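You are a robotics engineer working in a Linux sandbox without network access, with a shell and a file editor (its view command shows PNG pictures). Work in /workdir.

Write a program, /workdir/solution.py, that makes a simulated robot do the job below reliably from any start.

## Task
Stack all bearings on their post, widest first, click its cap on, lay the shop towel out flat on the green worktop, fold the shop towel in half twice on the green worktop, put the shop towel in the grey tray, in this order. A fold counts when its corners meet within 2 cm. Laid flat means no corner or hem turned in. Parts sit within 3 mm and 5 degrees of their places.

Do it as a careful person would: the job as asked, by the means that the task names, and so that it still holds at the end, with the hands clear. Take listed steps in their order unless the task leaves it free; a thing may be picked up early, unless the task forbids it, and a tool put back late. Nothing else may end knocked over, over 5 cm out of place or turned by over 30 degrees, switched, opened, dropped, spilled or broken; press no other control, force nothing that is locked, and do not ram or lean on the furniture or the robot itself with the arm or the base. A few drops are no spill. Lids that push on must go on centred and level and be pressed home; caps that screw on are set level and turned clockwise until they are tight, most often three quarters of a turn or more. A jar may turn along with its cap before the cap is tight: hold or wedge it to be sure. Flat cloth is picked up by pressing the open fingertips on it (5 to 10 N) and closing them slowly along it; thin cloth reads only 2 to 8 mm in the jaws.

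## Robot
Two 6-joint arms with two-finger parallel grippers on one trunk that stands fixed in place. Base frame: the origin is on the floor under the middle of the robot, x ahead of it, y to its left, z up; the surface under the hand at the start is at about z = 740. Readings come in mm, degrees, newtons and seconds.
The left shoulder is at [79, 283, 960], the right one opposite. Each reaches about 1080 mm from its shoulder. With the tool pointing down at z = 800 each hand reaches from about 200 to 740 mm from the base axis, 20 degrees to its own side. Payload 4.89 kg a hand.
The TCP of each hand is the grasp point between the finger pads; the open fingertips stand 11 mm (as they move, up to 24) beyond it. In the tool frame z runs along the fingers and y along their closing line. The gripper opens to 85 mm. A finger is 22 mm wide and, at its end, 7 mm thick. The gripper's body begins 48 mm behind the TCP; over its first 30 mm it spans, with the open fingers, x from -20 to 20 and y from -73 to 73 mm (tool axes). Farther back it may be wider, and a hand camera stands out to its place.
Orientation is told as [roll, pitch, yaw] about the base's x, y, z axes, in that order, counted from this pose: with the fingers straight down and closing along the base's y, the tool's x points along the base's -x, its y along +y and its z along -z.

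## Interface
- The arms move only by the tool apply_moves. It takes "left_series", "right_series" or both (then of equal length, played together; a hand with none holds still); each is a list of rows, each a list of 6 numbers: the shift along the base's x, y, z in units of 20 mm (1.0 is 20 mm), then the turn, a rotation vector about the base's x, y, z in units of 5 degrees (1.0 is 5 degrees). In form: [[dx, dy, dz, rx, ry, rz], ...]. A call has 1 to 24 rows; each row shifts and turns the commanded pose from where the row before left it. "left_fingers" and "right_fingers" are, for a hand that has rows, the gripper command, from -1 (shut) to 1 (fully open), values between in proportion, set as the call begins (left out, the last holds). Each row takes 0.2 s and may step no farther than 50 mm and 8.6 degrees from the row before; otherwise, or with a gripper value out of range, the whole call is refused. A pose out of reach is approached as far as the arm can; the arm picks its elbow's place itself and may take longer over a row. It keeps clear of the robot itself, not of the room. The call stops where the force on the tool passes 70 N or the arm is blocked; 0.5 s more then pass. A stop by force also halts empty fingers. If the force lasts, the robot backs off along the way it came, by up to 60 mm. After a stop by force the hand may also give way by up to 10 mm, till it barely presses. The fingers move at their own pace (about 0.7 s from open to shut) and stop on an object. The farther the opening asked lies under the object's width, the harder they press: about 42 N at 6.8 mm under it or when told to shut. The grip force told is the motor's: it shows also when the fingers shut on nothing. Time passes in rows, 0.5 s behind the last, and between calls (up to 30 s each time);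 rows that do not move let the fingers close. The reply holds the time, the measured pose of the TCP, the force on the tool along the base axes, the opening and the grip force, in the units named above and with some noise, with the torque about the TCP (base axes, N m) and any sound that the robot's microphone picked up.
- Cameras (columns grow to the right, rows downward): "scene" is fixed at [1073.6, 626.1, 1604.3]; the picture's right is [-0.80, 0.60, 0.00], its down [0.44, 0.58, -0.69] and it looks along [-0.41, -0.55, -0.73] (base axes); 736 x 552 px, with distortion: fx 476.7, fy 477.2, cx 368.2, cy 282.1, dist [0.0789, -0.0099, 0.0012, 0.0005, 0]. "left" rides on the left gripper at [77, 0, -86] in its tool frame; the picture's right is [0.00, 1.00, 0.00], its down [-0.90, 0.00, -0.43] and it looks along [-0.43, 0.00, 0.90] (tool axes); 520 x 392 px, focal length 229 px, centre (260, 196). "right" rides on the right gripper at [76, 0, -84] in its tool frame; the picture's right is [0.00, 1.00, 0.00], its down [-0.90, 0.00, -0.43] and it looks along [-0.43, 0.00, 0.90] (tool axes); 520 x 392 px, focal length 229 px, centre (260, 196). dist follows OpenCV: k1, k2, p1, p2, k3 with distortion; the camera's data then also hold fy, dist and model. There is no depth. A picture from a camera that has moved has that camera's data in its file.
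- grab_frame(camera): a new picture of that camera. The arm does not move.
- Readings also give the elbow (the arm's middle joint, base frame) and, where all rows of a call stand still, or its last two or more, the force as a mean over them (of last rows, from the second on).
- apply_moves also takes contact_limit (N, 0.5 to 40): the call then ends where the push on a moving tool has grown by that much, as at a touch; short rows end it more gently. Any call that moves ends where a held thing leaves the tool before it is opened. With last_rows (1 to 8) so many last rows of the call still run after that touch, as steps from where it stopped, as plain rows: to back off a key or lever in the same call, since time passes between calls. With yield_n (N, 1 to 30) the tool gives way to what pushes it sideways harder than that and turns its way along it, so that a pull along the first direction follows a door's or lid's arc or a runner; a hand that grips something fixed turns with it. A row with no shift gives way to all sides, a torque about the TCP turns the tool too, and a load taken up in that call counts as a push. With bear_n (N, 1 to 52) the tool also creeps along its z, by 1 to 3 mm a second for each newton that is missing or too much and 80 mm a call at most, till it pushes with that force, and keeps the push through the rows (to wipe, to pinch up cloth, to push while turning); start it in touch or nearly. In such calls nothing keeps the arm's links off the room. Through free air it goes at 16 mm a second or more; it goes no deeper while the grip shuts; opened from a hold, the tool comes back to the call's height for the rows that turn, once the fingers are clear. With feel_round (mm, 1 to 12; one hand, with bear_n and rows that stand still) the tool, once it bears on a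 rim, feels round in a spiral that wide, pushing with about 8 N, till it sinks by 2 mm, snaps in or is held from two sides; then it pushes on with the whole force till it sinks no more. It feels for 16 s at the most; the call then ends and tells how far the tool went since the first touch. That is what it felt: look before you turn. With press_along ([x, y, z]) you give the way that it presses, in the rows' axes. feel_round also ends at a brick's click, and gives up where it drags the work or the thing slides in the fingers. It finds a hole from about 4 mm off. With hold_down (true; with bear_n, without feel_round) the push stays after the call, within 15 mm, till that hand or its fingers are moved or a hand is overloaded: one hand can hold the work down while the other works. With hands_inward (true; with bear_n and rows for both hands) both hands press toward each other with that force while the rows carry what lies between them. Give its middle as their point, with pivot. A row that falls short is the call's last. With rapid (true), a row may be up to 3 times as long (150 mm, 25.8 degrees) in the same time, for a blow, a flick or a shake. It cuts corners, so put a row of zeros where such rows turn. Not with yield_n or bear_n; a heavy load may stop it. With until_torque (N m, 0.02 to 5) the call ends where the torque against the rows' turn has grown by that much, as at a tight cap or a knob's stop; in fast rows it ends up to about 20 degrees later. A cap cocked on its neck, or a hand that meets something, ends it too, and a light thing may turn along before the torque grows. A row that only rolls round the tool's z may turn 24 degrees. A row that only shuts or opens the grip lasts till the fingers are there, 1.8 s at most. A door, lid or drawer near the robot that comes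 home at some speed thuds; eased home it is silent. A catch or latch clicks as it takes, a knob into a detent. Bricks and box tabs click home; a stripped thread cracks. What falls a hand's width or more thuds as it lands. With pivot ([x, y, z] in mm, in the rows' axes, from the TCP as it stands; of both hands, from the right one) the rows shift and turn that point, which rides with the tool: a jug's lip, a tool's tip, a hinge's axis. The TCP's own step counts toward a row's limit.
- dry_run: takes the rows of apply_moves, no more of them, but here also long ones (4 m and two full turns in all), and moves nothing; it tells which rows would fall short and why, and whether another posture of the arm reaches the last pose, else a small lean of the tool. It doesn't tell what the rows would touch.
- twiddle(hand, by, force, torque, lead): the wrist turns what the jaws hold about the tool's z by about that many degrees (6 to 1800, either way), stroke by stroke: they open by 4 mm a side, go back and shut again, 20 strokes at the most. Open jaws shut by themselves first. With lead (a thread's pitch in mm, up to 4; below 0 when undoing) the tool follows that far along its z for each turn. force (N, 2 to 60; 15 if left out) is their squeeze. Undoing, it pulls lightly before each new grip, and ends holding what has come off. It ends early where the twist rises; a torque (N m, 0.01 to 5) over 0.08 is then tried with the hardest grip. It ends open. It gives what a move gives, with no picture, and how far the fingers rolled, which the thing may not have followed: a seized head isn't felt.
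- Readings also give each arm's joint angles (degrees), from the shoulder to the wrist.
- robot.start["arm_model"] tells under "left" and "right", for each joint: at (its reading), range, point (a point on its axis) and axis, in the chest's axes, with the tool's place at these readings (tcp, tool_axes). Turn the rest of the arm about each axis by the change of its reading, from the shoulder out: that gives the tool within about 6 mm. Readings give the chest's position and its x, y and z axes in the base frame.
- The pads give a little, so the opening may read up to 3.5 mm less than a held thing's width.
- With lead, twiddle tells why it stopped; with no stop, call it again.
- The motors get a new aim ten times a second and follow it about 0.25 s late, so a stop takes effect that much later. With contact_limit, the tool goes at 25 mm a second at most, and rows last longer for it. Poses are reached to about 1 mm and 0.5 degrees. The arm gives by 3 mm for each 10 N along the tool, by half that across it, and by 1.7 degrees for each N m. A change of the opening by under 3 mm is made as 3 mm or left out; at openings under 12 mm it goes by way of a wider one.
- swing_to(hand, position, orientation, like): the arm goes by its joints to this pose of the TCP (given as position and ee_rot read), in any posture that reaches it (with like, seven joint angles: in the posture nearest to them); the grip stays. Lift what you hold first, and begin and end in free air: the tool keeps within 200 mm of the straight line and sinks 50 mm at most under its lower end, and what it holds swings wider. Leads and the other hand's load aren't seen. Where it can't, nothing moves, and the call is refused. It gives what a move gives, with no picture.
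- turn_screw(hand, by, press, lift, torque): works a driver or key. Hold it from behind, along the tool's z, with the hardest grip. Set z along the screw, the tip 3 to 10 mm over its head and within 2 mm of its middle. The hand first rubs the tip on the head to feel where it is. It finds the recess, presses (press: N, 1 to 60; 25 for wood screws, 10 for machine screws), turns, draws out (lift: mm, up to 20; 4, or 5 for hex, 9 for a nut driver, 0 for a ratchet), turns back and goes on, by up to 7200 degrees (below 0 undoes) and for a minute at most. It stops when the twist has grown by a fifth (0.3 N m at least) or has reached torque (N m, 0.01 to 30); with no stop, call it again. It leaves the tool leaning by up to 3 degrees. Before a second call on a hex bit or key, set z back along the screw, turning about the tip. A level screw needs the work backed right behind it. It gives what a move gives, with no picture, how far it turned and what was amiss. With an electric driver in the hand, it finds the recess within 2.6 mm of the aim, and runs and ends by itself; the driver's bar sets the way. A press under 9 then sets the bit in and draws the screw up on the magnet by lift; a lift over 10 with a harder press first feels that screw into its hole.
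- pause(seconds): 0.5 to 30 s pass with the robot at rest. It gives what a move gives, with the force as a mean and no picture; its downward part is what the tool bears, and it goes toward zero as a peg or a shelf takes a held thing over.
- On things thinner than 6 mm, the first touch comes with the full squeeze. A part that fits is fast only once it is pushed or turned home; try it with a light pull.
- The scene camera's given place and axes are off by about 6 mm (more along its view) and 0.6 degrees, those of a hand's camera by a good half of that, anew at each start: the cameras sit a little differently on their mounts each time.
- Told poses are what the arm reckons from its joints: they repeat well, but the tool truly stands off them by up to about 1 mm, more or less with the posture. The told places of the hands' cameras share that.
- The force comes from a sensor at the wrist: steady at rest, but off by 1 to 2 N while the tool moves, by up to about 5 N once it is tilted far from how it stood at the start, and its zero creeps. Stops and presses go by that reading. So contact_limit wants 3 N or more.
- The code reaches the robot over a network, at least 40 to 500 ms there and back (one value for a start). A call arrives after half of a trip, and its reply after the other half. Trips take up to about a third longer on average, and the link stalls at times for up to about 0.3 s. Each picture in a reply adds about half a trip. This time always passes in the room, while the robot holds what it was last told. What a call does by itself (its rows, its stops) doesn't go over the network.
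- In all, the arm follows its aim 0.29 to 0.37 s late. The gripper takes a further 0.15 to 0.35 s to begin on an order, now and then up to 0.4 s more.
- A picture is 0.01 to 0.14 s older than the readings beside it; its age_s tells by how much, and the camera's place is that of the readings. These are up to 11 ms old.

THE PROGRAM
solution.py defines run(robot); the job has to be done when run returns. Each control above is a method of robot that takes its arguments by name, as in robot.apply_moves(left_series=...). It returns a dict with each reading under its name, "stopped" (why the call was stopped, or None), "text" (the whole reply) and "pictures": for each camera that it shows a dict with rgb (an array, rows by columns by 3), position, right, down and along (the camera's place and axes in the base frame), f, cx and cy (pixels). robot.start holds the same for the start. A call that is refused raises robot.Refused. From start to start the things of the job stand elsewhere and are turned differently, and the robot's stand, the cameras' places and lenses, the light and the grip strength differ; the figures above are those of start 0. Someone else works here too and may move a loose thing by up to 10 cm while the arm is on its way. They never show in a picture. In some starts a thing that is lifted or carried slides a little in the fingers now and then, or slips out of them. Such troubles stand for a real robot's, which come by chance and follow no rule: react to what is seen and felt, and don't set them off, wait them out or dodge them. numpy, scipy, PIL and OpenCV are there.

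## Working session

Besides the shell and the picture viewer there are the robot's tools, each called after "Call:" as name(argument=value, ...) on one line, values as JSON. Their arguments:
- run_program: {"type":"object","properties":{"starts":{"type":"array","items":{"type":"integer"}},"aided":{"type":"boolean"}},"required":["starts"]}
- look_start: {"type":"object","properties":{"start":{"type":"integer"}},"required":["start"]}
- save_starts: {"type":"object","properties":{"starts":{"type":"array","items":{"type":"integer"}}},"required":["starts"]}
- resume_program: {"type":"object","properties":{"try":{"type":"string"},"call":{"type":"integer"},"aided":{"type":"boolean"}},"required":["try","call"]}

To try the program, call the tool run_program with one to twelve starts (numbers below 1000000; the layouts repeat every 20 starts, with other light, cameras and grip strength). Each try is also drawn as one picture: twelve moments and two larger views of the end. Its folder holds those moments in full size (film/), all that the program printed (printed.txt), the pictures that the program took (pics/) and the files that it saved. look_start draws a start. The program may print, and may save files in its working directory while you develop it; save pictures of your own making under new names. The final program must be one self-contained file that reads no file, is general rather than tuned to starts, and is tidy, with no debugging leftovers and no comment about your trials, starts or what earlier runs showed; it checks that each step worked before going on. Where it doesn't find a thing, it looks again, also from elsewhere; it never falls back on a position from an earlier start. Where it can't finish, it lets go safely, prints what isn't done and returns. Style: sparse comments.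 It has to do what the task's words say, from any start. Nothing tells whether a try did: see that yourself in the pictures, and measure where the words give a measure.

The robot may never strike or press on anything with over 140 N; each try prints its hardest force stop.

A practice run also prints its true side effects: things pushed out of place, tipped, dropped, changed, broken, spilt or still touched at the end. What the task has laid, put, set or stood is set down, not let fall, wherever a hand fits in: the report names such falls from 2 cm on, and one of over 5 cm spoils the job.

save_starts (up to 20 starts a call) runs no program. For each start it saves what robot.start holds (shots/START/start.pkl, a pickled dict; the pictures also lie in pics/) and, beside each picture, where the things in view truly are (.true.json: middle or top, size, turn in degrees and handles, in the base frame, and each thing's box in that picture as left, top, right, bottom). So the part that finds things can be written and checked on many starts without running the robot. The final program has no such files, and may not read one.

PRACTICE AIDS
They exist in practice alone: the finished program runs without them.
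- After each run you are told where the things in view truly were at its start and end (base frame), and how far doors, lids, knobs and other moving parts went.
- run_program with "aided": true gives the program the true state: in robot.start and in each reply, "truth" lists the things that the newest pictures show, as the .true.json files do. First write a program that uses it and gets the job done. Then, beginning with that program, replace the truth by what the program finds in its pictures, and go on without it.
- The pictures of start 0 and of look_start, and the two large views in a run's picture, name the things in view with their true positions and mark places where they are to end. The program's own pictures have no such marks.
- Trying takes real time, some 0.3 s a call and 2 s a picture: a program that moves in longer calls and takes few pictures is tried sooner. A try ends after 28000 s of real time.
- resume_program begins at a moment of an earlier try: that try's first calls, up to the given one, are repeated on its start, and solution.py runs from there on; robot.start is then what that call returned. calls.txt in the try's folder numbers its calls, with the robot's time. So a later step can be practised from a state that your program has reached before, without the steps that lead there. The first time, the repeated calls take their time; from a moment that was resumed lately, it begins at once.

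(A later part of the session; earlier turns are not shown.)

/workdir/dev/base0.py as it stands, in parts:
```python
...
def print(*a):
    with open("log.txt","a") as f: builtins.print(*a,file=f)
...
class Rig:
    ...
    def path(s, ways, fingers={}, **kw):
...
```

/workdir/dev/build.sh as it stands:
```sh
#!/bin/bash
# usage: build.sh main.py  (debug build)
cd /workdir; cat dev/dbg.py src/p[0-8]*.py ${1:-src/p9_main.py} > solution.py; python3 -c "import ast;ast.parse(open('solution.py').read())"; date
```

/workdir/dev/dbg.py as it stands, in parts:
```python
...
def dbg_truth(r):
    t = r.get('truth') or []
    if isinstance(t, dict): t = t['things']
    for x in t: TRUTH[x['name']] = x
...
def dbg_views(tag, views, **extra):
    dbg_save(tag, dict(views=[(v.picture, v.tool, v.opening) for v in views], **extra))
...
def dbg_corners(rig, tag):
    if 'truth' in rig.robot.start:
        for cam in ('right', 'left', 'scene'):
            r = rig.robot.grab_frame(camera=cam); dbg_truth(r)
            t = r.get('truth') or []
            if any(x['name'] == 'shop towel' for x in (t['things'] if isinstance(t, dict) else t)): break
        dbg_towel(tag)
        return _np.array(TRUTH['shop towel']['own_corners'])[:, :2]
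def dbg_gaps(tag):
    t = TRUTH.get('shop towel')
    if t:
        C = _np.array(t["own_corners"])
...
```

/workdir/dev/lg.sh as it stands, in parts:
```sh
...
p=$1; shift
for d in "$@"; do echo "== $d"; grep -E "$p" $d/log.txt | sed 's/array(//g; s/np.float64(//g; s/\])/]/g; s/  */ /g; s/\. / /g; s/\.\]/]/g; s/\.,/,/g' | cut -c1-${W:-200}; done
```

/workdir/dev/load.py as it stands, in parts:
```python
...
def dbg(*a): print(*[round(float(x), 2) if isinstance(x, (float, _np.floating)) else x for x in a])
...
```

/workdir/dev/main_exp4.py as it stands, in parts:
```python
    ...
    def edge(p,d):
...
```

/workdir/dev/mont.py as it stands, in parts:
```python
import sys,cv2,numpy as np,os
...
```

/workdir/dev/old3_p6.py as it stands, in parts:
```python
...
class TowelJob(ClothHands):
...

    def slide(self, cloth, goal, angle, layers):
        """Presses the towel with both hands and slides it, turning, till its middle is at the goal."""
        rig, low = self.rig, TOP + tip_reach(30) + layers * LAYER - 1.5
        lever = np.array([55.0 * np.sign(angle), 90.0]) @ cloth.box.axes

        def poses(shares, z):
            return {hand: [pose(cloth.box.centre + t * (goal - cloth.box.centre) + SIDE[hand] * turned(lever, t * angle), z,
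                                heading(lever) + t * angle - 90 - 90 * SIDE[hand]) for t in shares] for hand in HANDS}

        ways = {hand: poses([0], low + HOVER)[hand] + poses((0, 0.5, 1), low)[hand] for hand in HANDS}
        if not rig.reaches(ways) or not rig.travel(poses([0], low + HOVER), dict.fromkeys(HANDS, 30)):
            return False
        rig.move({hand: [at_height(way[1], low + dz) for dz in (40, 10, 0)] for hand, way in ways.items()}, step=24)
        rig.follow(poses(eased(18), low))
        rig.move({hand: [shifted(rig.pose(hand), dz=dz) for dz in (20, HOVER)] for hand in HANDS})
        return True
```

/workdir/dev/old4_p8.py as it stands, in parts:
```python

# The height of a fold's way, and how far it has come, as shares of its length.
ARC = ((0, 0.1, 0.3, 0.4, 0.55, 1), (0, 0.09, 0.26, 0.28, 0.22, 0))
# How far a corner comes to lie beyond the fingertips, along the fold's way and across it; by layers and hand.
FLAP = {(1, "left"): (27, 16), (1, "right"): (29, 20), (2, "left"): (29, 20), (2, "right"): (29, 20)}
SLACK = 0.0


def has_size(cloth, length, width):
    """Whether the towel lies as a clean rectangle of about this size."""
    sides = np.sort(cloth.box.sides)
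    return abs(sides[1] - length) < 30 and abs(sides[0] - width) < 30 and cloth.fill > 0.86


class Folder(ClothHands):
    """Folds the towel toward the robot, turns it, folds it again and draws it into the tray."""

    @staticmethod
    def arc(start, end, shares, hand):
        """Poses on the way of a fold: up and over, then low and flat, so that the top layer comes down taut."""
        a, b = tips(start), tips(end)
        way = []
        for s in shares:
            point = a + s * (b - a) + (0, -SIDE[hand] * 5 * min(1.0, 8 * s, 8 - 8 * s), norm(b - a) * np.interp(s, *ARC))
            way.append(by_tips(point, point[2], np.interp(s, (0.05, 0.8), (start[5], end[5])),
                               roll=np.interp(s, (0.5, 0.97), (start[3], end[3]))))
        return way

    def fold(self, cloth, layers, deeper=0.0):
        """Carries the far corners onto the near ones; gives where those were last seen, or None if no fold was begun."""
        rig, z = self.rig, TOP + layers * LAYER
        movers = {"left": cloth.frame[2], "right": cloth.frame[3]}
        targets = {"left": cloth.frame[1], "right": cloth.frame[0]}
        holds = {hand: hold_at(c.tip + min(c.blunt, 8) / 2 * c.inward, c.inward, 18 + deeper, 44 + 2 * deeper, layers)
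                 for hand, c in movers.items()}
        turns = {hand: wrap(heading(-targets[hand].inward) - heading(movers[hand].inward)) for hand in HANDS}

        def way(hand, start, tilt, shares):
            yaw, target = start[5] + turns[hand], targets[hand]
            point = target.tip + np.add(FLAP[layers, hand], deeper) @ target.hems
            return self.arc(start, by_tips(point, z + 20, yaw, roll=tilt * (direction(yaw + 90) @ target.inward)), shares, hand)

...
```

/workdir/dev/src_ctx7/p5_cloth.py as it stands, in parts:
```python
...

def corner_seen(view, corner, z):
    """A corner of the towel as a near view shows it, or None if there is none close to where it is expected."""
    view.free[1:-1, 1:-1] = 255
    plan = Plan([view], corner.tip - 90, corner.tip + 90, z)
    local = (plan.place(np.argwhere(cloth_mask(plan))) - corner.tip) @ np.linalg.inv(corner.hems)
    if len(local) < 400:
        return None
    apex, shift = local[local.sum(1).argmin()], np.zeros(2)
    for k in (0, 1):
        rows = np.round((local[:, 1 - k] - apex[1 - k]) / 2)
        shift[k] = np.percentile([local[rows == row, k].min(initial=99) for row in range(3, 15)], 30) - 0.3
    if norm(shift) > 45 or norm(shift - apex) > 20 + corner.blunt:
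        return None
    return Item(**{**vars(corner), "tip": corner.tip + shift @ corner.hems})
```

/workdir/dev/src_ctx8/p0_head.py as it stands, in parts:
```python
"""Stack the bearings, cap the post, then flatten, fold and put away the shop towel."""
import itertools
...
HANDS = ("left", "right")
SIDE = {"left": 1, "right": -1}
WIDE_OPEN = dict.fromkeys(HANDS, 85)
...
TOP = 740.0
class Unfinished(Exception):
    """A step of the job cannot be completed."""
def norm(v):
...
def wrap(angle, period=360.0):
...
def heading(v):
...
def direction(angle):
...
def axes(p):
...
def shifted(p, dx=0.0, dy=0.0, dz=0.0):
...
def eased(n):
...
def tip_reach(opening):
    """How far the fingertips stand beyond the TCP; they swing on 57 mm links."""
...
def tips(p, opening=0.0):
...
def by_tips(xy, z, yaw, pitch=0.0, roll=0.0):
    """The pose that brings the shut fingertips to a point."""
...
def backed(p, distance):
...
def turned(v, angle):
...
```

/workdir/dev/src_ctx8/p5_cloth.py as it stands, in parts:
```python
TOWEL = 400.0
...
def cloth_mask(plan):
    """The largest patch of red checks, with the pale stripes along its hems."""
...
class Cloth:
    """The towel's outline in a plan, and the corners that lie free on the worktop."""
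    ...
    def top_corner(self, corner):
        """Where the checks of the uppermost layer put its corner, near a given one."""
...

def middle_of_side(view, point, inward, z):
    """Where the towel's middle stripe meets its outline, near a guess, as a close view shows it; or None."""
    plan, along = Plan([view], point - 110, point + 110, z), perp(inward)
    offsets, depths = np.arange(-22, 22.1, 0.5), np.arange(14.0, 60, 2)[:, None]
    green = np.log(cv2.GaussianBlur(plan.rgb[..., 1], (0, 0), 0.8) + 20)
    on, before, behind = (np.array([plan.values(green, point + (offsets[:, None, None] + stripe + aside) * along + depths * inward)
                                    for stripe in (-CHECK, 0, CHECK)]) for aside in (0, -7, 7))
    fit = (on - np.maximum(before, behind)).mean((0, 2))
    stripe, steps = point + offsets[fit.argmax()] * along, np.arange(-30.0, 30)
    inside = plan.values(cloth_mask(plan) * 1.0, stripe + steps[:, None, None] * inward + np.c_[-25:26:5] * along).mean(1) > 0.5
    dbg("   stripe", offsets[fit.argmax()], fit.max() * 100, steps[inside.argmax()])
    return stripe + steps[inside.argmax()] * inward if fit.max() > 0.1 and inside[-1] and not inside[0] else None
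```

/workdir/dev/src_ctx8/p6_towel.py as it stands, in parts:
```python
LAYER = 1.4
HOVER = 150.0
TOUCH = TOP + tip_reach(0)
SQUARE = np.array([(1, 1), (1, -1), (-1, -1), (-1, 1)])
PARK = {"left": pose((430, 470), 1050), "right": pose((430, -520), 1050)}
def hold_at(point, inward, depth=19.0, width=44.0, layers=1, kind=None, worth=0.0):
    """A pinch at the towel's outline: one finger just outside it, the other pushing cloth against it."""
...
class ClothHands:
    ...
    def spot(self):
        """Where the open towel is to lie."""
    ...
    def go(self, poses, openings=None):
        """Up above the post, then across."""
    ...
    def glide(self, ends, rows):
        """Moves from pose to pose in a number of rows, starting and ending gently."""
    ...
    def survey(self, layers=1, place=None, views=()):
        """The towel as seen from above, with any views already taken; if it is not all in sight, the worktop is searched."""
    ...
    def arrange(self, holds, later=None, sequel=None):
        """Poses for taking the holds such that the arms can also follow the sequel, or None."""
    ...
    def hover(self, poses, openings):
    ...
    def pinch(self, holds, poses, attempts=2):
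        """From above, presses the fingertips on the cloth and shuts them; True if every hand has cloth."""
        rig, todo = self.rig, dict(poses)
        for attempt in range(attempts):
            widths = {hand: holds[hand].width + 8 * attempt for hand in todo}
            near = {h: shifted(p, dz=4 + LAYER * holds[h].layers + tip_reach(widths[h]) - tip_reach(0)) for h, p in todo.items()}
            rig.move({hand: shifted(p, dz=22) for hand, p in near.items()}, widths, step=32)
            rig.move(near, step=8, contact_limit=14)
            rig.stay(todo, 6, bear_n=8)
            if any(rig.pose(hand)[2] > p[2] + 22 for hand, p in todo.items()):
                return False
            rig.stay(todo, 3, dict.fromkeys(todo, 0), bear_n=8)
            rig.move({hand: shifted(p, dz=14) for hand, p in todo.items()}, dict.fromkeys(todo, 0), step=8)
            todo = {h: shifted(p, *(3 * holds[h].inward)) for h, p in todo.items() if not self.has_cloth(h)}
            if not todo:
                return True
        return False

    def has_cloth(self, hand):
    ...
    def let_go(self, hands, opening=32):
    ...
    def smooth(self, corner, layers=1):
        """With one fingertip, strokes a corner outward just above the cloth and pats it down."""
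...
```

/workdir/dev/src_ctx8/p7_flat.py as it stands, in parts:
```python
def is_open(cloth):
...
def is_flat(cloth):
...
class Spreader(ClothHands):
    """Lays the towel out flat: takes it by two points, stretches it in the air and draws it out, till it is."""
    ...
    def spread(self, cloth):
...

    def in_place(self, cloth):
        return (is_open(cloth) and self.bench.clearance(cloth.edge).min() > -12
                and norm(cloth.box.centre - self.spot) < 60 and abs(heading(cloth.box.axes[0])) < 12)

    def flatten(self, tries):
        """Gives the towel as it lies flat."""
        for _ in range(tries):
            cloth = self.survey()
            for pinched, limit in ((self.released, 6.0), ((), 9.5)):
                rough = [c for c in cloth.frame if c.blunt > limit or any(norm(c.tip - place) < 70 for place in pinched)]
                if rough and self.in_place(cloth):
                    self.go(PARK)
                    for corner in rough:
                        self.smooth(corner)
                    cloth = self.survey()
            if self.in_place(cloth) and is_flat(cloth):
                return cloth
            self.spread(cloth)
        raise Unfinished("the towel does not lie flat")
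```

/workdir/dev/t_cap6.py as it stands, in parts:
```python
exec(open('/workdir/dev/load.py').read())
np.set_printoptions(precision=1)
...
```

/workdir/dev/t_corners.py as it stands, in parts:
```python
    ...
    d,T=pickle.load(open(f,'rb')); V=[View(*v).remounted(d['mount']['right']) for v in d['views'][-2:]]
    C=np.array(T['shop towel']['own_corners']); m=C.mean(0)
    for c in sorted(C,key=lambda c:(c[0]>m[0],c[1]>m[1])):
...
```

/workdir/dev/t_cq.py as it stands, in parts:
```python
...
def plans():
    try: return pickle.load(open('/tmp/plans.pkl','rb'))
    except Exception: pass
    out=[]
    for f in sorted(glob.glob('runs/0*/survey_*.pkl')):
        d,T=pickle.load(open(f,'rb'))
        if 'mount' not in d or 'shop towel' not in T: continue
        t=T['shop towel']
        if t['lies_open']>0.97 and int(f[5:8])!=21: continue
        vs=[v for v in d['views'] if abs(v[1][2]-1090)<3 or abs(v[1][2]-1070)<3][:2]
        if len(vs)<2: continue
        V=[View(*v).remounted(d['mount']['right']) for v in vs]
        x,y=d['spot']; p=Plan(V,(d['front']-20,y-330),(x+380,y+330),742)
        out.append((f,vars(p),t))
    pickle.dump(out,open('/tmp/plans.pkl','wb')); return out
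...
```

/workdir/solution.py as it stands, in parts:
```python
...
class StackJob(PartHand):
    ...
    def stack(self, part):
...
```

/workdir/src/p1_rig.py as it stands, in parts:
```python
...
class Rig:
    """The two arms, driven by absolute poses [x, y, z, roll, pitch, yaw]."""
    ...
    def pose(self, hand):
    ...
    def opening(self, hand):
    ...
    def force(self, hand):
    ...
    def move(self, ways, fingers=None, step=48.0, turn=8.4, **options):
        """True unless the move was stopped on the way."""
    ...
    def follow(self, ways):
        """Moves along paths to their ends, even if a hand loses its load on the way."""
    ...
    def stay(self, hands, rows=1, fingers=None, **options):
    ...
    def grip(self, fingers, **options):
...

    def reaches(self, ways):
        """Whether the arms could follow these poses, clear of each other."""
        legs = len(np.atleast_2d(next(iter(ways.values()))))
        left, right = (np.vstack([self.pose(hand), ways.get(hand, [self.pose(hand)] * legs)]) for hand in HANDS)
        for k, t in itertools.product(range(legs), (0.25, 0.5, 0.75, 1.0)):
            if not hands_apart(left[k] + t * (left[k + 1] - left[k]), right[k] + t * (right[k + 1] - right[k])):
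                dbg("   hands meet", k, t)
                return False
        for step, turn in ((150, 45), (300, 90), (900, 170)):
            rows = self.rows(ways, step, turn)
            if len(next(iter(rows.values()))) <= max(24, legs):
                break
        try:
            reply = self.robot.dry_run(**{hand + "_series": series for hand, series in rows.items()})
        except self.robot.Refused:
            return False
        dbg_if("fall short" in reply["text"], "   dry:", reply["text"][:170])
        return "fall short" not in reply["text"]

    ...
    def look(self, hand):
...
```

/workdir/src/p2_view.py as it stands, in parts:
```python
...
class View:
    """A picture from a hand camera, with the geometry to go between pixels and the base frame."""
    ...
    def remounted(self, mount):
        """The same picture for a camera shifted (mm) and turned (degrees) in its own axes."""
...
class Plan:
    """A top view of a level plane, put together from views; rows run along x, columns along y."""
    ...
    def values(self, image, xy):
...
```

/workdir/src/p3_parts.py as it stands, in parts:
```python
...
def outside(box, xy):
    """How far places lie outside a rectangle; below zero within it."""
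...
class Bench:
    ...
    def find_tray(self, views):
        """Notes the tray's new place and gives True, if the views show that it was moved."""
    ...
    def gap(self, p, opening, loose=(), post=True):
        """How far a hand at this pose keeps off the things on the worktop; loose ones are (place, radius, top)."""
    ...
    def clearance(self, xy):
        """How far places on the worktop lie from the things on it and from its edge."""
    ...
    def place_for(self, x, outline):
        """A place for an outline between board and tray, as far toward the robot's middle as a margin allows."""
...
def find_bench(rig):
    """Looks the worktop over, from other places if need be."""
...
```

```bash
cd /workdir; cp -r src dev/src_ctx9a; python3 - <<'EOF'
import re
p5=open('src/p5_cloth.py').read()
p5=p5[:p5.index("def middle_of_side")]+'''def corner_seen(view, corner, z):
    """A corner of the towel as a near view shows its hems, or None if there is none close to where it is expected."""
    plan = Plan([view], corner.tip - 110, corner.tip + 110, z)
    mask, steps, shift = cloth_mask(plan) * 1.0, np.arange(-40.0, 40), np.zeros(2)
    for k in (0, 1):
        rays = corner.tip + np.arange(28.0, 70, 2)[:, None, None] * corner.hems[1 - k] + steps[:, None] * corner.hems[k]
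        inside, seen = plan.values(mask, rays) > 0.5, plan.values(plan.seen * 1.0, rays) > 0.99
        first = inside.argmax(1)
        clear = (first > 4) & seen[np.arange(len(first)), first - 4]
        shift[k] = np.median(steps[first[clear]]) - 0.5 if clear.sum() > 4 else np.nan
    if np.isnan(shift).all():
        return None
    return Item(**{**vars(corner), "tip": corner.tip + np.nan_to_num(shift) @ corner.hems, "shift": shift})
'''
open('src/p5_cloth.py','w').write(p5)

p6=open('src/p6_towel.py').read()
p6=p6.replace('''            todo = {h: shifted(p, *(3 * holds[h].inward))''','''            if any(rig.opening(hand) > 4.5 for hand in todo):
                rig.stay(todo, 3, dict.fromkeys(todo, 0))
            todo = {h: shifted(p, *(3 * holds[h].inward))''')
p6+='''
    def slide(self, cloth, goal, angle, layers):
        """Presses the towel with both hands and slides it to the goal, turning it where there is room."""
        rig, start = self.rig, cloth.box.centre
        lever = np.array([0.0, 130.0] if layers == 1 else [70.0, 55.0] if angle < 45 else [-70.0, 55.0])
        low = TOP + tip_reach(30) + layers * LAYER - 1.5
        outline = (cloth.edge[::15] - start).T

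        def stages(via):
            legs = ((start, 0), (via, 0), (via, angle), (goal, angle))
            return [(start, 0.0)] + [(a + t * (b - a), u + t * (v - u)) for (a, u), (b, v) in zip(legs, legs[1:])
                                     for t in eased(2 + int(norm(b - a) / 22 + abs(v - u) / 7))]

        def bother(via):
            room = [self.bench.clearance(middle + turned(outline[..., None], a)).min() for middle, a in stages(via)]
            return np.maximum(0, 14 - np.array(room)).sum() + 0.05 * (norm(via - start) + norm(goal - via))

        vias = [goal] + [start + shift for shift in itertools.product(range(-90, 181, 30), range(-90, 121, 15))]
        for via in sorted(vias, key=bother)[:10] + [goal]:
            ways = {hand: [pose(middle + SIDE[hand] * turned(lever, a - angle), low, heading(lever) + a - angle - 90 - 90 * SIDE[hand])
                           for middle, a in stages(via)] for hand in HANDS}
            if rig.reaches({hand: [shifted(way[0], dz=HOVER), *way[::3], way[-1]] for hand, way in ways.items()}):
                dbg("slide", start, via, goal, angle, bother(via))
                if not self.hover({hand: way[0] for hand, way in ways.items()}, dict.fromkeys(HANDS, 30)):
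                    return False
                if rig.move({hand: [shifted(way[0], dz=dz) for dz in (40, 10, 0)] for hand, way in ways.items()}, step=24):
                    rig.follow(ways)
                rig.move({hand: [shifted(rig.pose(hand), dz=dz) for dz in (20, HOVER)] for hand in HANDS})
                return True
        return False
'''
open('src/p6_towel.py','w').write(p6)

p7=open('src/p7_flat.py').read()
p7=p7[:p7.index("    def in_place")]+'''    def in_place(self, cloth):
        room = self.bench.clearance(self.spot + 1.96 * (cloth.edge - cloth.box.centre) / 2).min()
        return (self.bench.clearance(cloth.edge).min() > min(room - 6, 0) and abs(heading(cloth.box.axes[0])) < 6
                and abs(cloth.box.centre[0] - self.spot[0]) < 25 and abs(cloth.box.centre[1] - self.spot[1]) < 30)

    def flatten(self, tries):
        """Gives the towel as it lies flat, with the corners by which it was drawn out on its far side."""
        for _ in range(tries):
            cloth = self.survey()
            for pinched, limit in ((self.released, 9.5), ((), 9.5)):
                rough = [c for c in cloth.frame if c.blunt > limit or any(norm(c.tip - place) < 70 for place in pinched)]
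                if rough and is_open(cloth) and max(c.blunt for c in rough) < 60:
                    self.go(PARK)
                    for corner in rough:
                        self.smooth(corner)
                    cloth = self.survey()
            if is_flat(cloth) and self.released and not self.in_place(cloth):
                self.slide(cloth, self.spot, -heading(cloth.box.axes[0]), 1)
                cloth = self.survey()
            if is_flat(cloth) and self.released and self.in_place(cloth):
                return cloth
            self.spread(cloth)
        raise Unfinished("the towel does not lie flat")
'''
open('src/p7_flat.py','w').write(p7)

old=open('src/p8_fold.py').read()
p8='''

# The height of a fold's way, and how far it has come, as shares of its length.
ARC = ((0, 0.1, 0.3, 0.4, 0.55, 1), (0, 0.09, 0.26, 0.28, 0.22, 0))
# How far a pinched hem comes to lie beyond the fingertips.
FLAP = 28.0
# From the middle of the folded towel to where its corners are held.
LEASH = 105.0


def has_size(cloth, length, width):
    """Whether the towel lies as a clean rectangle of about this size."""
    sides = np.sort(cloth.box.sides)
    return abs(sides[1] - length) < 30 and abs(sides[0] - width) < 30 and cloth.fill > 0.86


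class Folder(ClothHands):
    """Folds the towel away from the robot, turns it, folds it toward the robot and draws it into the tray."""

    @staticmethod
    def ends(cloth):
        """The near corners and the far corners, by hand."""
        return [dict(zip(HANDS, (cloth.frame[left], cloth.frame[right]))) for left, right in ((1, 0), (2, 3))]

    @staticmethod
    def arc(start, end, shares, hand):
        """Poses on the way of a fold: up and over, then low and flat, so that the top layer comes down taut."""
        a, b = tips(start), tips(end)
        way = []
        for s in shares:
            point = a + s * (b - a) + (0, -SIDE[hand] * 5 * min(1.0, 8 * s, 8 - 8 * s), norm(b - a) * np.interp(s, *ARC))
            way.append(by_tips(point, point[2], np.interp(s, (0.05, 0.8), (start[5], end[5])),
                               roll=np.interp(s, (0.5, 0.97), (start[3], end[3]))))
        return way

    def fold(self, movers, targets, layers):
        """Carries two corners onto the other two; gives where those were last seen, or None if no fold was made."""
        rig, z = self.rig, TOP + layers * LAYER
        holds = {hand: hold_at(c.tip + min(c.blunt, 8) / 2 * c.inward, c.inward, 18, 44, layers) for hand, c in movers.items()}
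        turns = {hand: wrap(heading(-targets[hand].inward) - heading(movers[hand].inward)) for hand in HANDS}
        span = norm(holds["left"].xy - holds["right"].xy) - 3

        def way(hand, start, tilt, shares):
            yaw, target = start[5] + turns[hand], targets[hand]
            point = target.tip + (FLAP, (norm(targets["left"].tip - targets["right"].tip) - span) / 2) @ target.hems
            return self.arc(start, by_tips(point, z + 20, yaw, roll=tilt * (direction(yaw + 90) @ target.inward)), shares, hand)

        def options(hand):
            stances = sorted(self.stances(hand, holds[hand], turns[hand]), key=lambda p: -SIDE[hand] * axes(p)[1, 0])
            for tilt, p in itertools.product((20, 10, 0), stances):
                landing = way(hand, p, tilt, np.linspace(0.6, 1, 9))
                if min(self.bench.gap(q, 14) for q in (*landing, backed(landing[-1], 35))) > 3:
                    if rig.reaches({hand: [shifted(p, dz=HOVER), p, *way(hand, p, tilt, (0.35, 0.8, 1.0))]}, alone=True):
                        yield p, tilt

        choices = (dict(zip(HANDS, choice)) for choice in itertools.product(*(itertools.islice(options(hand), 2) for hand in HANDS)))
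        choice = next((c for c in choices if rig.reaches(
            {hand: [shifted(p, dz=HOVER), p, *way(hand, p, tilt, (0.35, 0.8, 1.0))] for hand, (p, tilt) in c.items()})), None)
        dbg("fold", layers, choice and [(round(p[5]), tilt) for p, tilt in choice.values()])
        if not choice or not self.hover({hand: choice[hand][0] for hand in HANDS}, {hand: holds[hand].width for hand in HANDS}):
            return None
        views = {hand: rig.look(hand) for hand in HANDS}
        dbg_views("hover", views.values(), mount=rig.mount, movers=movers, targets=targets, z=z)
        seen = {hand: corner_seen(views[hand], movers[hand], z) for hand in HANDS}
        dbg_corners(rig, "before")
        dbg("   movers", *[(movers[h].tip, seen[h] and seen[h].shift, round(movers[h].blunt)) for h in HANDS])
        if not all(corner and norm(corner.tip - movers[hand].tip) < 14 for hand, corner in seen.items()):
            return None
        poses = {hand: shifted(choice[hand][0], *(seen[hand].tip - movers[hand].tip)) for hand in HANDS}
        held = self.pinch(holds, poses, 1)
        dbg_views("pinched", [rig.look(hand) for hand in HANDS], mount=rig.mount)
        dbg_corners(rig, "pinched")
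        dbg("   tips", *[tips(rig.pose(h)) for h in HANDS], *[rig.opening(h) for h in HANDS], rig.force("left"))
        if not held:
            self.let_go(HANDS, 50)
            return None
        starts, targets = {hand: rig.pose(hand) for hand in HANDS}, dict(targets)
        span = norm(tips(starts["left"]) - tips(starts["right"])) - 3
        for shares in (0.8 * eased(18), 0.8 + 0.14 * eased(4), (0.97, 1.0)):
            rig.follow({hand: way(hand, starts[hand], choice[hand][1], shares) for hand in HANDS})
            views = {hand: rig.look(hand) for hand in HANDS}
            dbg_views("mid", views.values(), mount=rig.mount, targets=targets, z=z)
            dbg_corners(rig, "mid")
            seen = {hand: corner_seen(views[hand], targets[hand], z) for hand in HANDS}
            dbg("   targets", *[(targets[h].tip, seen[h] and seen[h].shift, tips(rig.pose(h)), rig.opening(h)) for h in HANDS], rig.force("left"))
            for hand, corner in seen.items():
                if corner and shares[-1] < 1 and abs(corner.shift[0]) < 25:
                    targets[hand] = Item(**{**vars(corner), "tip": targets[hand].tip + corner.shift[0] * corner.hems[0]})
        rig.grip(dict.fromkeys(HANDS, 14))
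        away = {hand: backed(rig.pose(hand), 35) for hand in HANDS}
        rig.move(away, step=12)
        rig.move({hand: pose(p, TOUCH + HOVER, p[5]) for hand, p in away.items()}, WIDE_OPEN)
        return targets

    def halve(self, cloth, layers):
        """Folds once; gives the towel as it then lies, or None if it did not come out right."""
        rig, width = self.rig, TOWEL / layers
        for _ in range(3):
            if layers == 2:
                goal = self.bench.place_for(self.spot[0], SQUARE * (TOWEL / 2, TOWEL / 4))
                angle = -90 * (cloth.box.sides[1] > cloth.box.sides[0]) - heading(cloth.box.axes[0])
                if abs(angle) > 8 or norm(cloth.box.centre - goal) > 25:
                    self.slide(cloth, goal, angle, layers)
                    cloth = self.survey(layers, goal)
                    dbg_gaps("slid")
            if not has_size(cloth, TOWEL, width):
                return None
            near, far = self.ends(cloth)
            targets = abs(cloth.box.sides[0] - TOWEL) < 30 and self.fold(*((near, far) if layers == 1 else (far, near)), layers)
            if targets:
                place = cloth.box.centre + (TOWEL / 4 if layers == 1 else -TOWEL / 4, 0)
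                cloth = self.survey(2 * layers, place, [rig.look(hand) for hand in HANDS])
                dbg_gaps(f"fold{layers}")
                if not has_size(cloth, width, TOWEL / 2):
                    return None
                ends = self.ends(cloth)[layers == 1]
                dbg("   ends", *[(targets[h].tip, c.tip, cloth.top_corner(c), round(c.blunt)) for h, c in ends.items()])
                self.go(PARK)
                for hand, corner in ends.items():
                    if layers == 1 or hand == "right":
                        self.smooth(corner, 2 * layers)
                self.go({hand: pose(c.tip + (60, 0), TOUCH + HOVER, -45 * SIDE[hand], 10) for hand, c in ends.items() if layers == 1 or hand == "right"}, None)
                rig.grip(WIDE_OPEN)
                cloth = self.survey(2 * layers, place, [rig.look(hand) for hand in (HANDS if layers == 1 else ["right"])])
                dbg_gaps(f"smoothed{layers}")
                dbg("   ends", *[(targets[h].tip, c.tip, cloth.top_corner(c), round(c.blunt)) for h, c in self.ends(cloth)[layers == 1].items()])
                return cloth if has_size(cloth, width, TOWEL / 2) else None
            cloth = self.survey(layers, cloth.box.centre)
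        return None

    def way_in(self, middle):
        """The diagonal along which to enter the tray from a place, and where to line up for it."""
        tray = self.bench.tray
        square = TOWEL / 4 * SQUARE @ tray.axes
        ways = [(way, tray.centre - 290 * way) for way in SQUARE @ tray.axes / np.sqrt(2)]
        return max(ways, key=lambda w: min(self.bench.clearance(w[1] + square).min(), 0) - 0.5 * norm(w[1] - middle))

    def drawing(self, start, outward):
        """Legs of the hand's way from a pinch at the towel's corners: swing round, line up, over the rim, and down."""
        tray, first = self.bench.tray, heading(outward)
        middle = start[:2] - LEASH * outward
        way, line_up = self.way_in(middle)
        if outside(tray, start) < 0:
            way = max(SQUARE @ tray.axes / np.sqrt(2), key=lambda w: w @ outward)
        last = first + wrap(heading(way) - first)

        def at(centre, angle, lift):
            return pose(centre + LEASH * direction(angle), TOUCH + lift, start[5] + angle - first)

        entry = [at(tray.centre - 100 * way, last, 62), at(tray.centre + 8 * way, last, 24)]
        if outside(tray, start) < 0:
            return [at(middle, first, 55), at(tray.centre - 40 * way, last, 55), entry[1]]
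        bearing = first + wrap(heading(line_up - middle + 60 * way) - first)
        swung = bearing + np.clip(wrap(last - bearing), -20, 20)
        swing = [at(middle + 0.25 * t * (line_up - middle), first + t * (swung - first), 14 + 41 * min(1, 2 * t)) for t in eased(16)]
        return [swing, at(line_up, last, 60), *entry]

    def draw_in(self, cloth, outward):
        """Takes the folded towel by its four corners and draws it into the tray; gives where those then point."""
        rig, bench = self.rig, self.bench
        corner = min(cloth.frame, key=lambda c: c.inward @ outward)
        outward = -corner.inward
        holds = {"right": hold_at(corner.tip + min(corner.blunt, 8) / 2 * corner.inward, corner.inward, 21, 50, 4)}
        legs = self.drawing(pose(holds["right"].xy, 0), outward)
        poses = self.arrange(holds, {"right": legs[-1][5]},
                             lambda p: {"right": [np.atleast_2d(leg)[-1] for leg in self.drawing(p["right"], outward)]})
        dbg("draw", corner.tip, outward, poses and poses["right"], legs[-1])
        watch = pose((bench.tray.centre[0], bench.tray.centre[1] + 560), 1120, -90, -25)
        if not poses or not self.go({"left": watch, "right": shifted(poses["right"], dz=HOVER)}, {"right": 50}):
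            return outward
        if self.pinch(holds, poses):
            dbg_corners(rig, "pinched")
            dbg_gaps("pinched")
            legs, yaw = self.drawing(rig.pose("right"), outward), rig.pose("right")[5]
            for _ in range(8):
                if not legs or not self.has_cloth("right"):
                    break
                leg = legs.pop(0)
                rig.follow({"right": leg}) if np.ndim(leg) == 2 else self.glide({"right": leg}, 10)
                views = [rig.look(hand) for hand in HANDS]
                dbg_views("draw", views, mount=rig.mount)
                dbg_gaps("leg")
                if bench.find_tray(views):
                    legs = self.drawing(rig.pose("right"), turned(outward, rig.pose("right")[5] - yaw))
            outward = turned(outward, rig.pose("right")[5] - yaw)
        self.let_go(["right"], 18)
        return outward

    def stow(self, cloth):
        """Puts the folded towel in the tray; True if it then lies there, still folded."""
        rig, bench, outward = self.rig, self.bench, -cloth.frame[0].inward
        for _ in range(2):
            self.go({"right": pose(bench.tray.centre + (40, 0), 1060, pitch=15)}, {"right": 85})
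            bench.find_tray([rig.look("right")])
            outward = self.draw_in(cloth, outward)
            place = rig.pose("right")[:2] - LEASH * outward
            self.go({"right": pose(place + (40, 0), TOUCH + HOVER, pitch=15)}, {"right": 85})
            cloth = self.survey(4, place, [rig.look("right")])
            dbg_gaps("tray")
            if not has_size(cloth, TOWEL / 2, TOWEL / 2):
                return False
            dbg("   in tray", outside(bench.tray, cloth.edge).max())
            if outside(bench.tray, cloth.edge).max() < 0:
                return True
        return False
'''
open('src/p8_fold.py','w').write(p8)

p1=open('src/p1_rig.py').read()
p1=p1.replace('''    def reaches(self, ways):''','''    def reaches(self, ways, alone=False):''').replace('''itertools.product(range(legs), (0.25, 0.5, 0.75, 1.0))''','''itertools.product(range(0 if alone else legs), (0.25, 0.5, 0.75, 1.0))''')
open('src/p1_rig.py','w').write(p1)
EOF
cat > dev/m51.py <<'EOF'
def run(robot):
    import traceback
    dbg(time.time()); dbg_truth(robot.start)
    rig = Rig(robot)
    try:
        bench = find_bench(rig)
        spreader, folder = Spreader(rig, bench), Folder(rig, bench)
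        cloth = spreader.flatten(6); dbg('FLAT', rig.state['clock'], time.time())
        r = folder.halve(cloth, 1); dbg('HALF', bool(r))
        r = r and folder.halve(r, 2); dbg('QUARTER', bool(r))
        r = r and folder.stow(r); dbg('STOWED', r)
    except Exception as e:
        dbg('UNFINISHED', traceback.format_exc())
    dbg('END', rig.state['clock'], time.time())
EOF
dev/build.sh dev/m51.py; ls runs/021_start8 | head -50; grep -n "def overview" -A22 src/p3_parts.py; cat dev/load.py
```

```text
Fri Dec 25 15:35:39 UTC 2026
calls.txt
cloth_00.jpg
cloth_01.jpg
cloth_02.jpg
cloth_03.jpg
cloth_04.jpg
cloth_05.jpg
cloth_06.jpg
cloth_07.jpg
draw_00.pkl
draw_01.pkl
draw_02.pkl
draw_03.pkl
film
film.png
hover_00.pkl
hover_01.pkl
log.txt
mid_00.pkl
mid_01.pkl
mid_02.pkl
mid_03.pkl
mid_04.pkl
mid_05.pkl
overview_00.pkl
pics
printed.txt
solution.py
survey_00.pkl
survey_01.pkl
survey_02.pkl
survey_03.pkl
survey_04.pkl
survey_05.pkl
survey_06.pkl
survey_07.pkl
200:def overview(rig, shift=0.0):
201-    """Views of the whole worktop from both hands."""
202-    views = []
203-    for left, right, pitch in (((500, 330), (500, -130), 18), ((720, 170), (720, -330), -6), ((480, 60), (500, -560), 18)):
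204-        stands = {"left": pose(left, 1100, 0, pitch), "right": pose(right, 1100, 0, pitch)}
205-        rig.travel({hand: shifted(p, -abs(shift), shift, -abs(shift)) for hand, p in stands.items()}, WIDE_OPEN)
206-        for hand in HANDS:
207-            rig.calibrate(hand)
208-            views.append(rig.look(hand))
209-    dbg_views("overview", views, mount=rig.mount)
210-    return views
211-
212-
213-class Bench:
214-    """Where the worktop and the fixed things on it are, from an overview."""
215-
216-    def __init__(self, views):
217-        area = (120, -1000), (1150, 700), TOP, 2.0
218-        self.plan = plan = Plan(views, *area)
219-        bare = largest(morph(np.any([greens(Plan([view], *area).rgb) for view in views], 0), cv2.MORPH_OPEN, 5))
220-        if bare.sum() < 4e4:
221-            raise Unfinished("the green worktop is not in sight")
222-        cells = np.argwhere(bare)
import glob,sys,os,re
sys.path.insert(0,'/workdir/dev')
from mont import mont
exec(open('/workdir/dev/dbg.py').read())
def dbg(*a): print(*[round(float(x), 2) if isinstance(x, (float, _np.floating)) else x for x in a])
exec(''.join(open(f).read() for f in sorted(glob.glob('/workdir/src/p*.py'))))
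def gains(run):
    d,T=pickle.load(open(run+'/overview_00.pkl','rb'))
    return {h:View(*d['views'][k]).balance() for k,h in enumerate(HANDS)}
def bal(v,g):
    return ({**v[0],'rgb':np.clip(v[0]['rgb']*g+0.5,0,255).astype('uint8')},v[1],v[2])
```

```bash
cd /workdir; cat > dev/smoke.py <<'EOF'
import pickle,sys,glob,numpy as np
sys.path.insert(0,'/workdir/dev')
from fake import Fake
R='/workdir/runs/021_start8/'
g={}; exec(open('/workdir/solution.py').read(),g)
L=lambda f: pickle.load(open(R+f+'.pkl','rb'))[0]['views']
class F(Fake):
    k=0
    def grab_frame(s,camera):
        i=int(camera=='right'); import inspect
        if camera=='scene': return {'truth':s.start['truth']}
        p=np.array(s.s[camera+'_position'])
        st=inspect.stack(); names=[f.function for f in st]
        loc=lambda fn: [f.frame.f_locals for f in st if f.function==fn][0]
        if 'overview' in names: v=min(L('overview_00')[i::2],key=lambda v:np.linalg.norm(v[1][:3]-p))
        elif 'survey' in names:
            first=abs(p[2]-1090)<1; lay=loc('survey')['layers']
            if 'stow' in names: n=7
            elif 'halve' in names: n={(1,2):4,(2,2):5,(2,4):6,(1,1):3}[loc('halve')['layers'],lay]
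            else: s.k+=first; n=min(s.k,3)
            v=L('survey_%02d'%n)[-1-first]
        elif 'fold' in names:
            v=L('hover_%02d'%(loc('fold')['layers']-1))[i]
        else: v=L('draw_00')[i]
        return {'pictures':{camera:v[0]},'truth':s.start['truth']}
g['StackJob'].stack=lambda *a: None; g['StackJob'].cap=lambda *a: None
cs=g['corner_seen']
def corner_seen(v,c,z):
    r=cs(v,c,z); g['dbg']('real', r and r.shift); return g['Item'](**{**vars(c),'shift':np.zeros(2)})
g['corner_seen']=corner_seen
g['Spreader'].in_place=lambda *a: True
g['Spreader'].is_open=lambda *a: True
o=g['Spreader'].spread
def spread(s,c): o(s,c); s.released=[np.array([800.,30])]
g['Spreader'].spread=spread
g['run'](F(8,[R+'survey_00.pkl']))
EOF
time python3 dev/smoke.py; grep -v "   mv\|TRUE\|GAPS" /tmp/fake/log.txt | sed 's/array(//g; s/np.float64(//g; s/\])/]/g; s/  */ /g' | cut -c1-200
```

```text
1798212963.36
 post [471.3 138.3 763. ] 0.21
 tray [ 556.6 -566.4 153. ] [ 556.9 -568.6] 18.79 [ 556.9 -568.6] 18.79 False
survey 0 5.0 0.9 0.96 [376. 393. 361. 367.] [ 4.6 1.3 13.4 9.7] [ 651.2 -180.7] 5.82 -0.03
spread [([451., -27.], 0, 1.0), ([ 492., -370.], 1, 1.0)] [ 84. -94.] True
 taut 552.0 ['left', 'right']
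 tray [ 556.6 -566.4 153. ] [ 557.2 -568.3] 19.5 [ 557.2 -568.3] 19.5 False
survey 1 20.0 0.97 0.97 [396. 393. 396. 392.] [ 0. 8. 3.5 18.2] [ 627.2 -158.5] 1.43 24.75
smooth [819. 43.8] 3.52 left 0 60
smooth [ 828.5 -351.6] 18.2 right 0 60
 tray [ 556.6 -566.4 153. ] [ 557.1 -568.4] 19.19 [ 557.1 -568.4] 19.19 False
survey 2 37.0 0.97 0.98 [396. 391. 396. 393.] [0. 8.1 3.2 3.7] [ 626.8 -158.4] 1.26 24.75
FLAT 37.0 1798212966.43
fold 1 [(-134, 20), (136, 20)]
real None
real None
 movers ([425.7, 36.6], [0., 0.], 8) ([ 436.5, -359.4], [0., 0.], 0)
 tips [441.7 21.1 754. ] [ 449. -346.2 754. ] 2 2 [0. 0. 0.]
real [-2.5 2.5]
real [0.5 0.5]
 targets ([817.1, 43.8], [0., 0.], [719.9, 20.7, 793.9], 2) ([ 829. , -352.4], [0., 0.], [ 729.8, -333.4, 794.3], 2) [0. 0. 0.]
real [-2.5 2.5]
real [0.5 0.5]
 targets ([817.1, 43.8], [0., 0.], [768.5, 24.1, 771.2], 2) ([ 829. , -352.4], [0., 0.], [ 779. , -334.6, 771.3], 2) [0. 0. 0.]
real [-2.5 2.5]
real [0.5 0.5]
 targets ([817.1, 43.8], [0., 0.], [789.4, 26.9, 761.4], 2) ([ 829. , -352.4], [0., 0.], [ 800. , -336.4, 761.4], 2) [0. 0. 0.]
 tray [ 556.6 -566.4 153. ] [ 556.9 -568.4] 11.0 [ 556.9 -568.4] 11.0 False
survey 3 51.0 0.3 0.65 [330. 172. 345. 214.] [inf 8.8 0. inf] [ 546.7 -182.5] 2.83 29.56
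HALF False
QUARTER False
STOWED None
END 51.0 1798212967.3
real	0m4.668s
user	0m5.133s
sys	0m0.352s
```

```bash
cd /workdir; cat > dev/t_seen.py <<'EOF'
exec(open('/workdir/dev/load.py').read())
def dbg(*a): pass
for run in sorted(glob.glob('runs/021_*')):
    if not os.path.exists(run+'/mid_02.pkl'): continue
    # last flat survey before hover_00
    sv=[f for f in sorted(glob.glob(run+'/survey_*.pkl')) if os.path.getmtime(f)<=os.path.getmtime(run+'/hover_00.pkl')]
    best=None
    for f in sorted(glob.glob(run+'/survey_*.pkl')):
        d,T=pickle.load(open(f,'rb'))
        if T['shop towel']['lies_open']>0.9: best=d
    d=best; x,y=d['spot']
    V=lambda v,h: View(*v).remounted(d['mount'][h])
    c=Cloth(Plan([V(v,'right') for v in d['views'][-2:]],(d['front']-20,y-330),(x+380,y+330),742))
    print(run,[k.tip for k in c.frame])
    for f,idx in (('hover_00',(2,3)),('mid_00',(1,0)),('mid_01',(1,0)),('mid_02',(1,0))):
        e,T=pickle.load(open(f'{run}/{f}.pkl','rb'))
        out=[]
        for v,h,k in zip(e['views'],HANDS,idx):
            s=corner_seen(V(v,h),c.frame[k],741.4)
            C=np.array(T['shop towel']['own_corners'])
            out.append((s and (s.shift,s.tip), C[np.linalg.norm(C[:,:2]-c.frame[k].tip,axis=1).argmin()]))
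        print('  ',f,str(out).replace('array',''))
EOF
python3 dev/t_seen.py
```

```text
runs/021_start0 [array([ 433.7, -359.5]), array([431.1,  39.6]), array([825.1,  41.1]), array([ 829. , -353.6])]
   hover_00 [((([-0.5,  3.5]), ([825.6,  37.6])), ([821.,  34., 755.])), ((([-0.5,  1.5]), ([ 829.4, -352.1])), ([ 821., -343.,  759.]))]
   mid_00 [((([16.5,  1.5]), ([447.6,  37.7])), ([455.,  32., 751.])), ((([17.5,  nan]), ([ 451.2, -359.2])), ([ 456., -351.,  741.]))]
   mid_01 [((([ 8.5, -1.5]), ([439.7,  40.9])), ([445.,  34., 751.])), ((([17.5,  5.5]), ([ 451. , -353.7])), ([ 456., -351.,  741.]))]
   mid_02 [((([ 3.5, 12.5]), ([434.3,  27. ])), ([441.,  35., 751.])), ((([36. ,  6.5]), ([ 469.4, -352.5])), ([ 456., -352.,  741.]))]
runs/021_start12 [array([ 433. , -279.7]), array([433. , 127.9]), array([832.1, 119.2]), array([ 829.3, -275.4])]
   hover_00 [((([-0.5, -0.5]), ([832.6, 119.7])), ([825., 111., 757.])), ((([2.5, 2.5]), ([ 826.7, -273. ])), ([ 824., -273.,  744.]))]
   mid_00 [((([22.5, 18. ]), ([455.5, 108.5])), ([454., 121., 741.])), ((([8.5, 3.5]), ([ 441.5, -275.9])), ([ 453., -271.,  748.]))]
   mid_01 [((([22.5, 23.5]), ([455.5, 103. ])), ([454., 121., 741.])), ((([11.5,  8.5]), ([ 444.5, -270.9])), ([ 453., -271.,  748.]))]
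   mid_02 [((([22.5, 23.5]), ([455.5, 103. ])), ([454., 121., 741.])), ((([28.5,  8.5]), ([ 461.5, -270.3])), ([ 452., -272.,  747.]))]
runs/021_start15 [array([ 457.5, -405. ]), array([423.2,  -5.3]), array([822.8,  19.4]), array([ 848.7, -375.5])]
   hover_00 [((([ 1.5, -3.5]), ([821.1,  22.8])), ([820.,  18., 741.])), ((([0.5, 0.5]), ([ 848.1, -375.1])), ([ 841., -371.,  748.]))]
   mid_00 [((([14.5,  nan]), ([437.7,  -4.5])), ([441.,  -6., 741.])), ((([5.5, nan]), ([ 463. , -404.3])), ([ 471., -393.,  748.]))]
   mid_01 [((([ nan, -7.5]), ([422.7,   2.2])), ([438.,  -6., 741.])), ((([8.5, 3.5]), ([ 465.6, -400.4])), ([ 470., -394.,  745.]))]
   mid_02 [((([36. , -7.5]), ([458.6,   4.2])), ([438.,  -6., 741.])), ((([32.5,  3.5]), ([ 489.4, -397.4])), ([ 470., -394.,  745.]))]
runs/021_start16 [array([ 433.6, -265.5]), array([427.5, 133.9]), array([830.2, 136.8]), array([ 830. , -259.3])]
   hover_00 [((([3.5, 1.5]), ([826.7, 135.2])), ([821., 124., 754.])), ((([-3.5,  1.5]), ([ 833.4, -257.8])), ([ 822., -246.,  758.]))]
   mid_00 [((([10.5,  1.5]), ([438.1, 132.4])), ([440., 128., 741.])), ((([22.5,  4.5]), ([ 456. , -260.5])), ([ 460., -267.,  741.]))]
   mid_01 [((([9.5, 2.5]), ([437.1, 131.4])), ([439., 128., 741.])), ((([23.5,  5.5]), ([ 457. , -259.5])), ([ 460., -267.,  741.]))]
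   mid_02 [((([9.5, 2.5]), ([437.1, 131.4])), ([439., 128., 741.])), ((([24.5,  4.5]), ([ 458. , -260.4])), ([ 460., -267.,  741.]))]
runs/021_start8 [array([ 437.3, -359. ]), array([427.9,  37. ]), array([817.5,  44.1]), array([ 829.1, -352. ])]
   hover_00 [((([-1.5,  3.5]), ([819.1,  40.6])), ([819.,  36., 750.])), ((([0.5, 0.5]), ([ 828.6, -351.5])), ([ 823., -341.,  758.]))]
   mid_00 [((([9.5, 2.5]), ([437.4,  34.5])), ([445.,  26., 752.])), ((([9.5, 0.5]), ([ 446.8, -358.5])), ([ 449., -353.,  754.]))]
   mid_01 [((([5.5, 3.5]), ([433.4,  33.5])), ([439.,  26., 752.])), ((([10.5,  1.5]), ([ 447.7, -357.5])), ([ 449., -353.,  755.]))]
   mid_02 [((([ 4.5, 15.5]), ([432.4,  21.5])), ([438.,  26., 752.])), ((([31.5,  0.5]), ([ 468.8, -358.5])), ([ 449., -353.,  754.]))]
```

```bash
cd /workdir; sed -i 's/abs(corner.shift\[0\]) < 25:/abs(corner.shift[0]) < (35 if shares[-1] < 0.9 else 16):/' src/p8_fold.py; dev/build.sh dev/m51.py
```

```text
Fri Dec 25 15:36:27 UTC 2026
```

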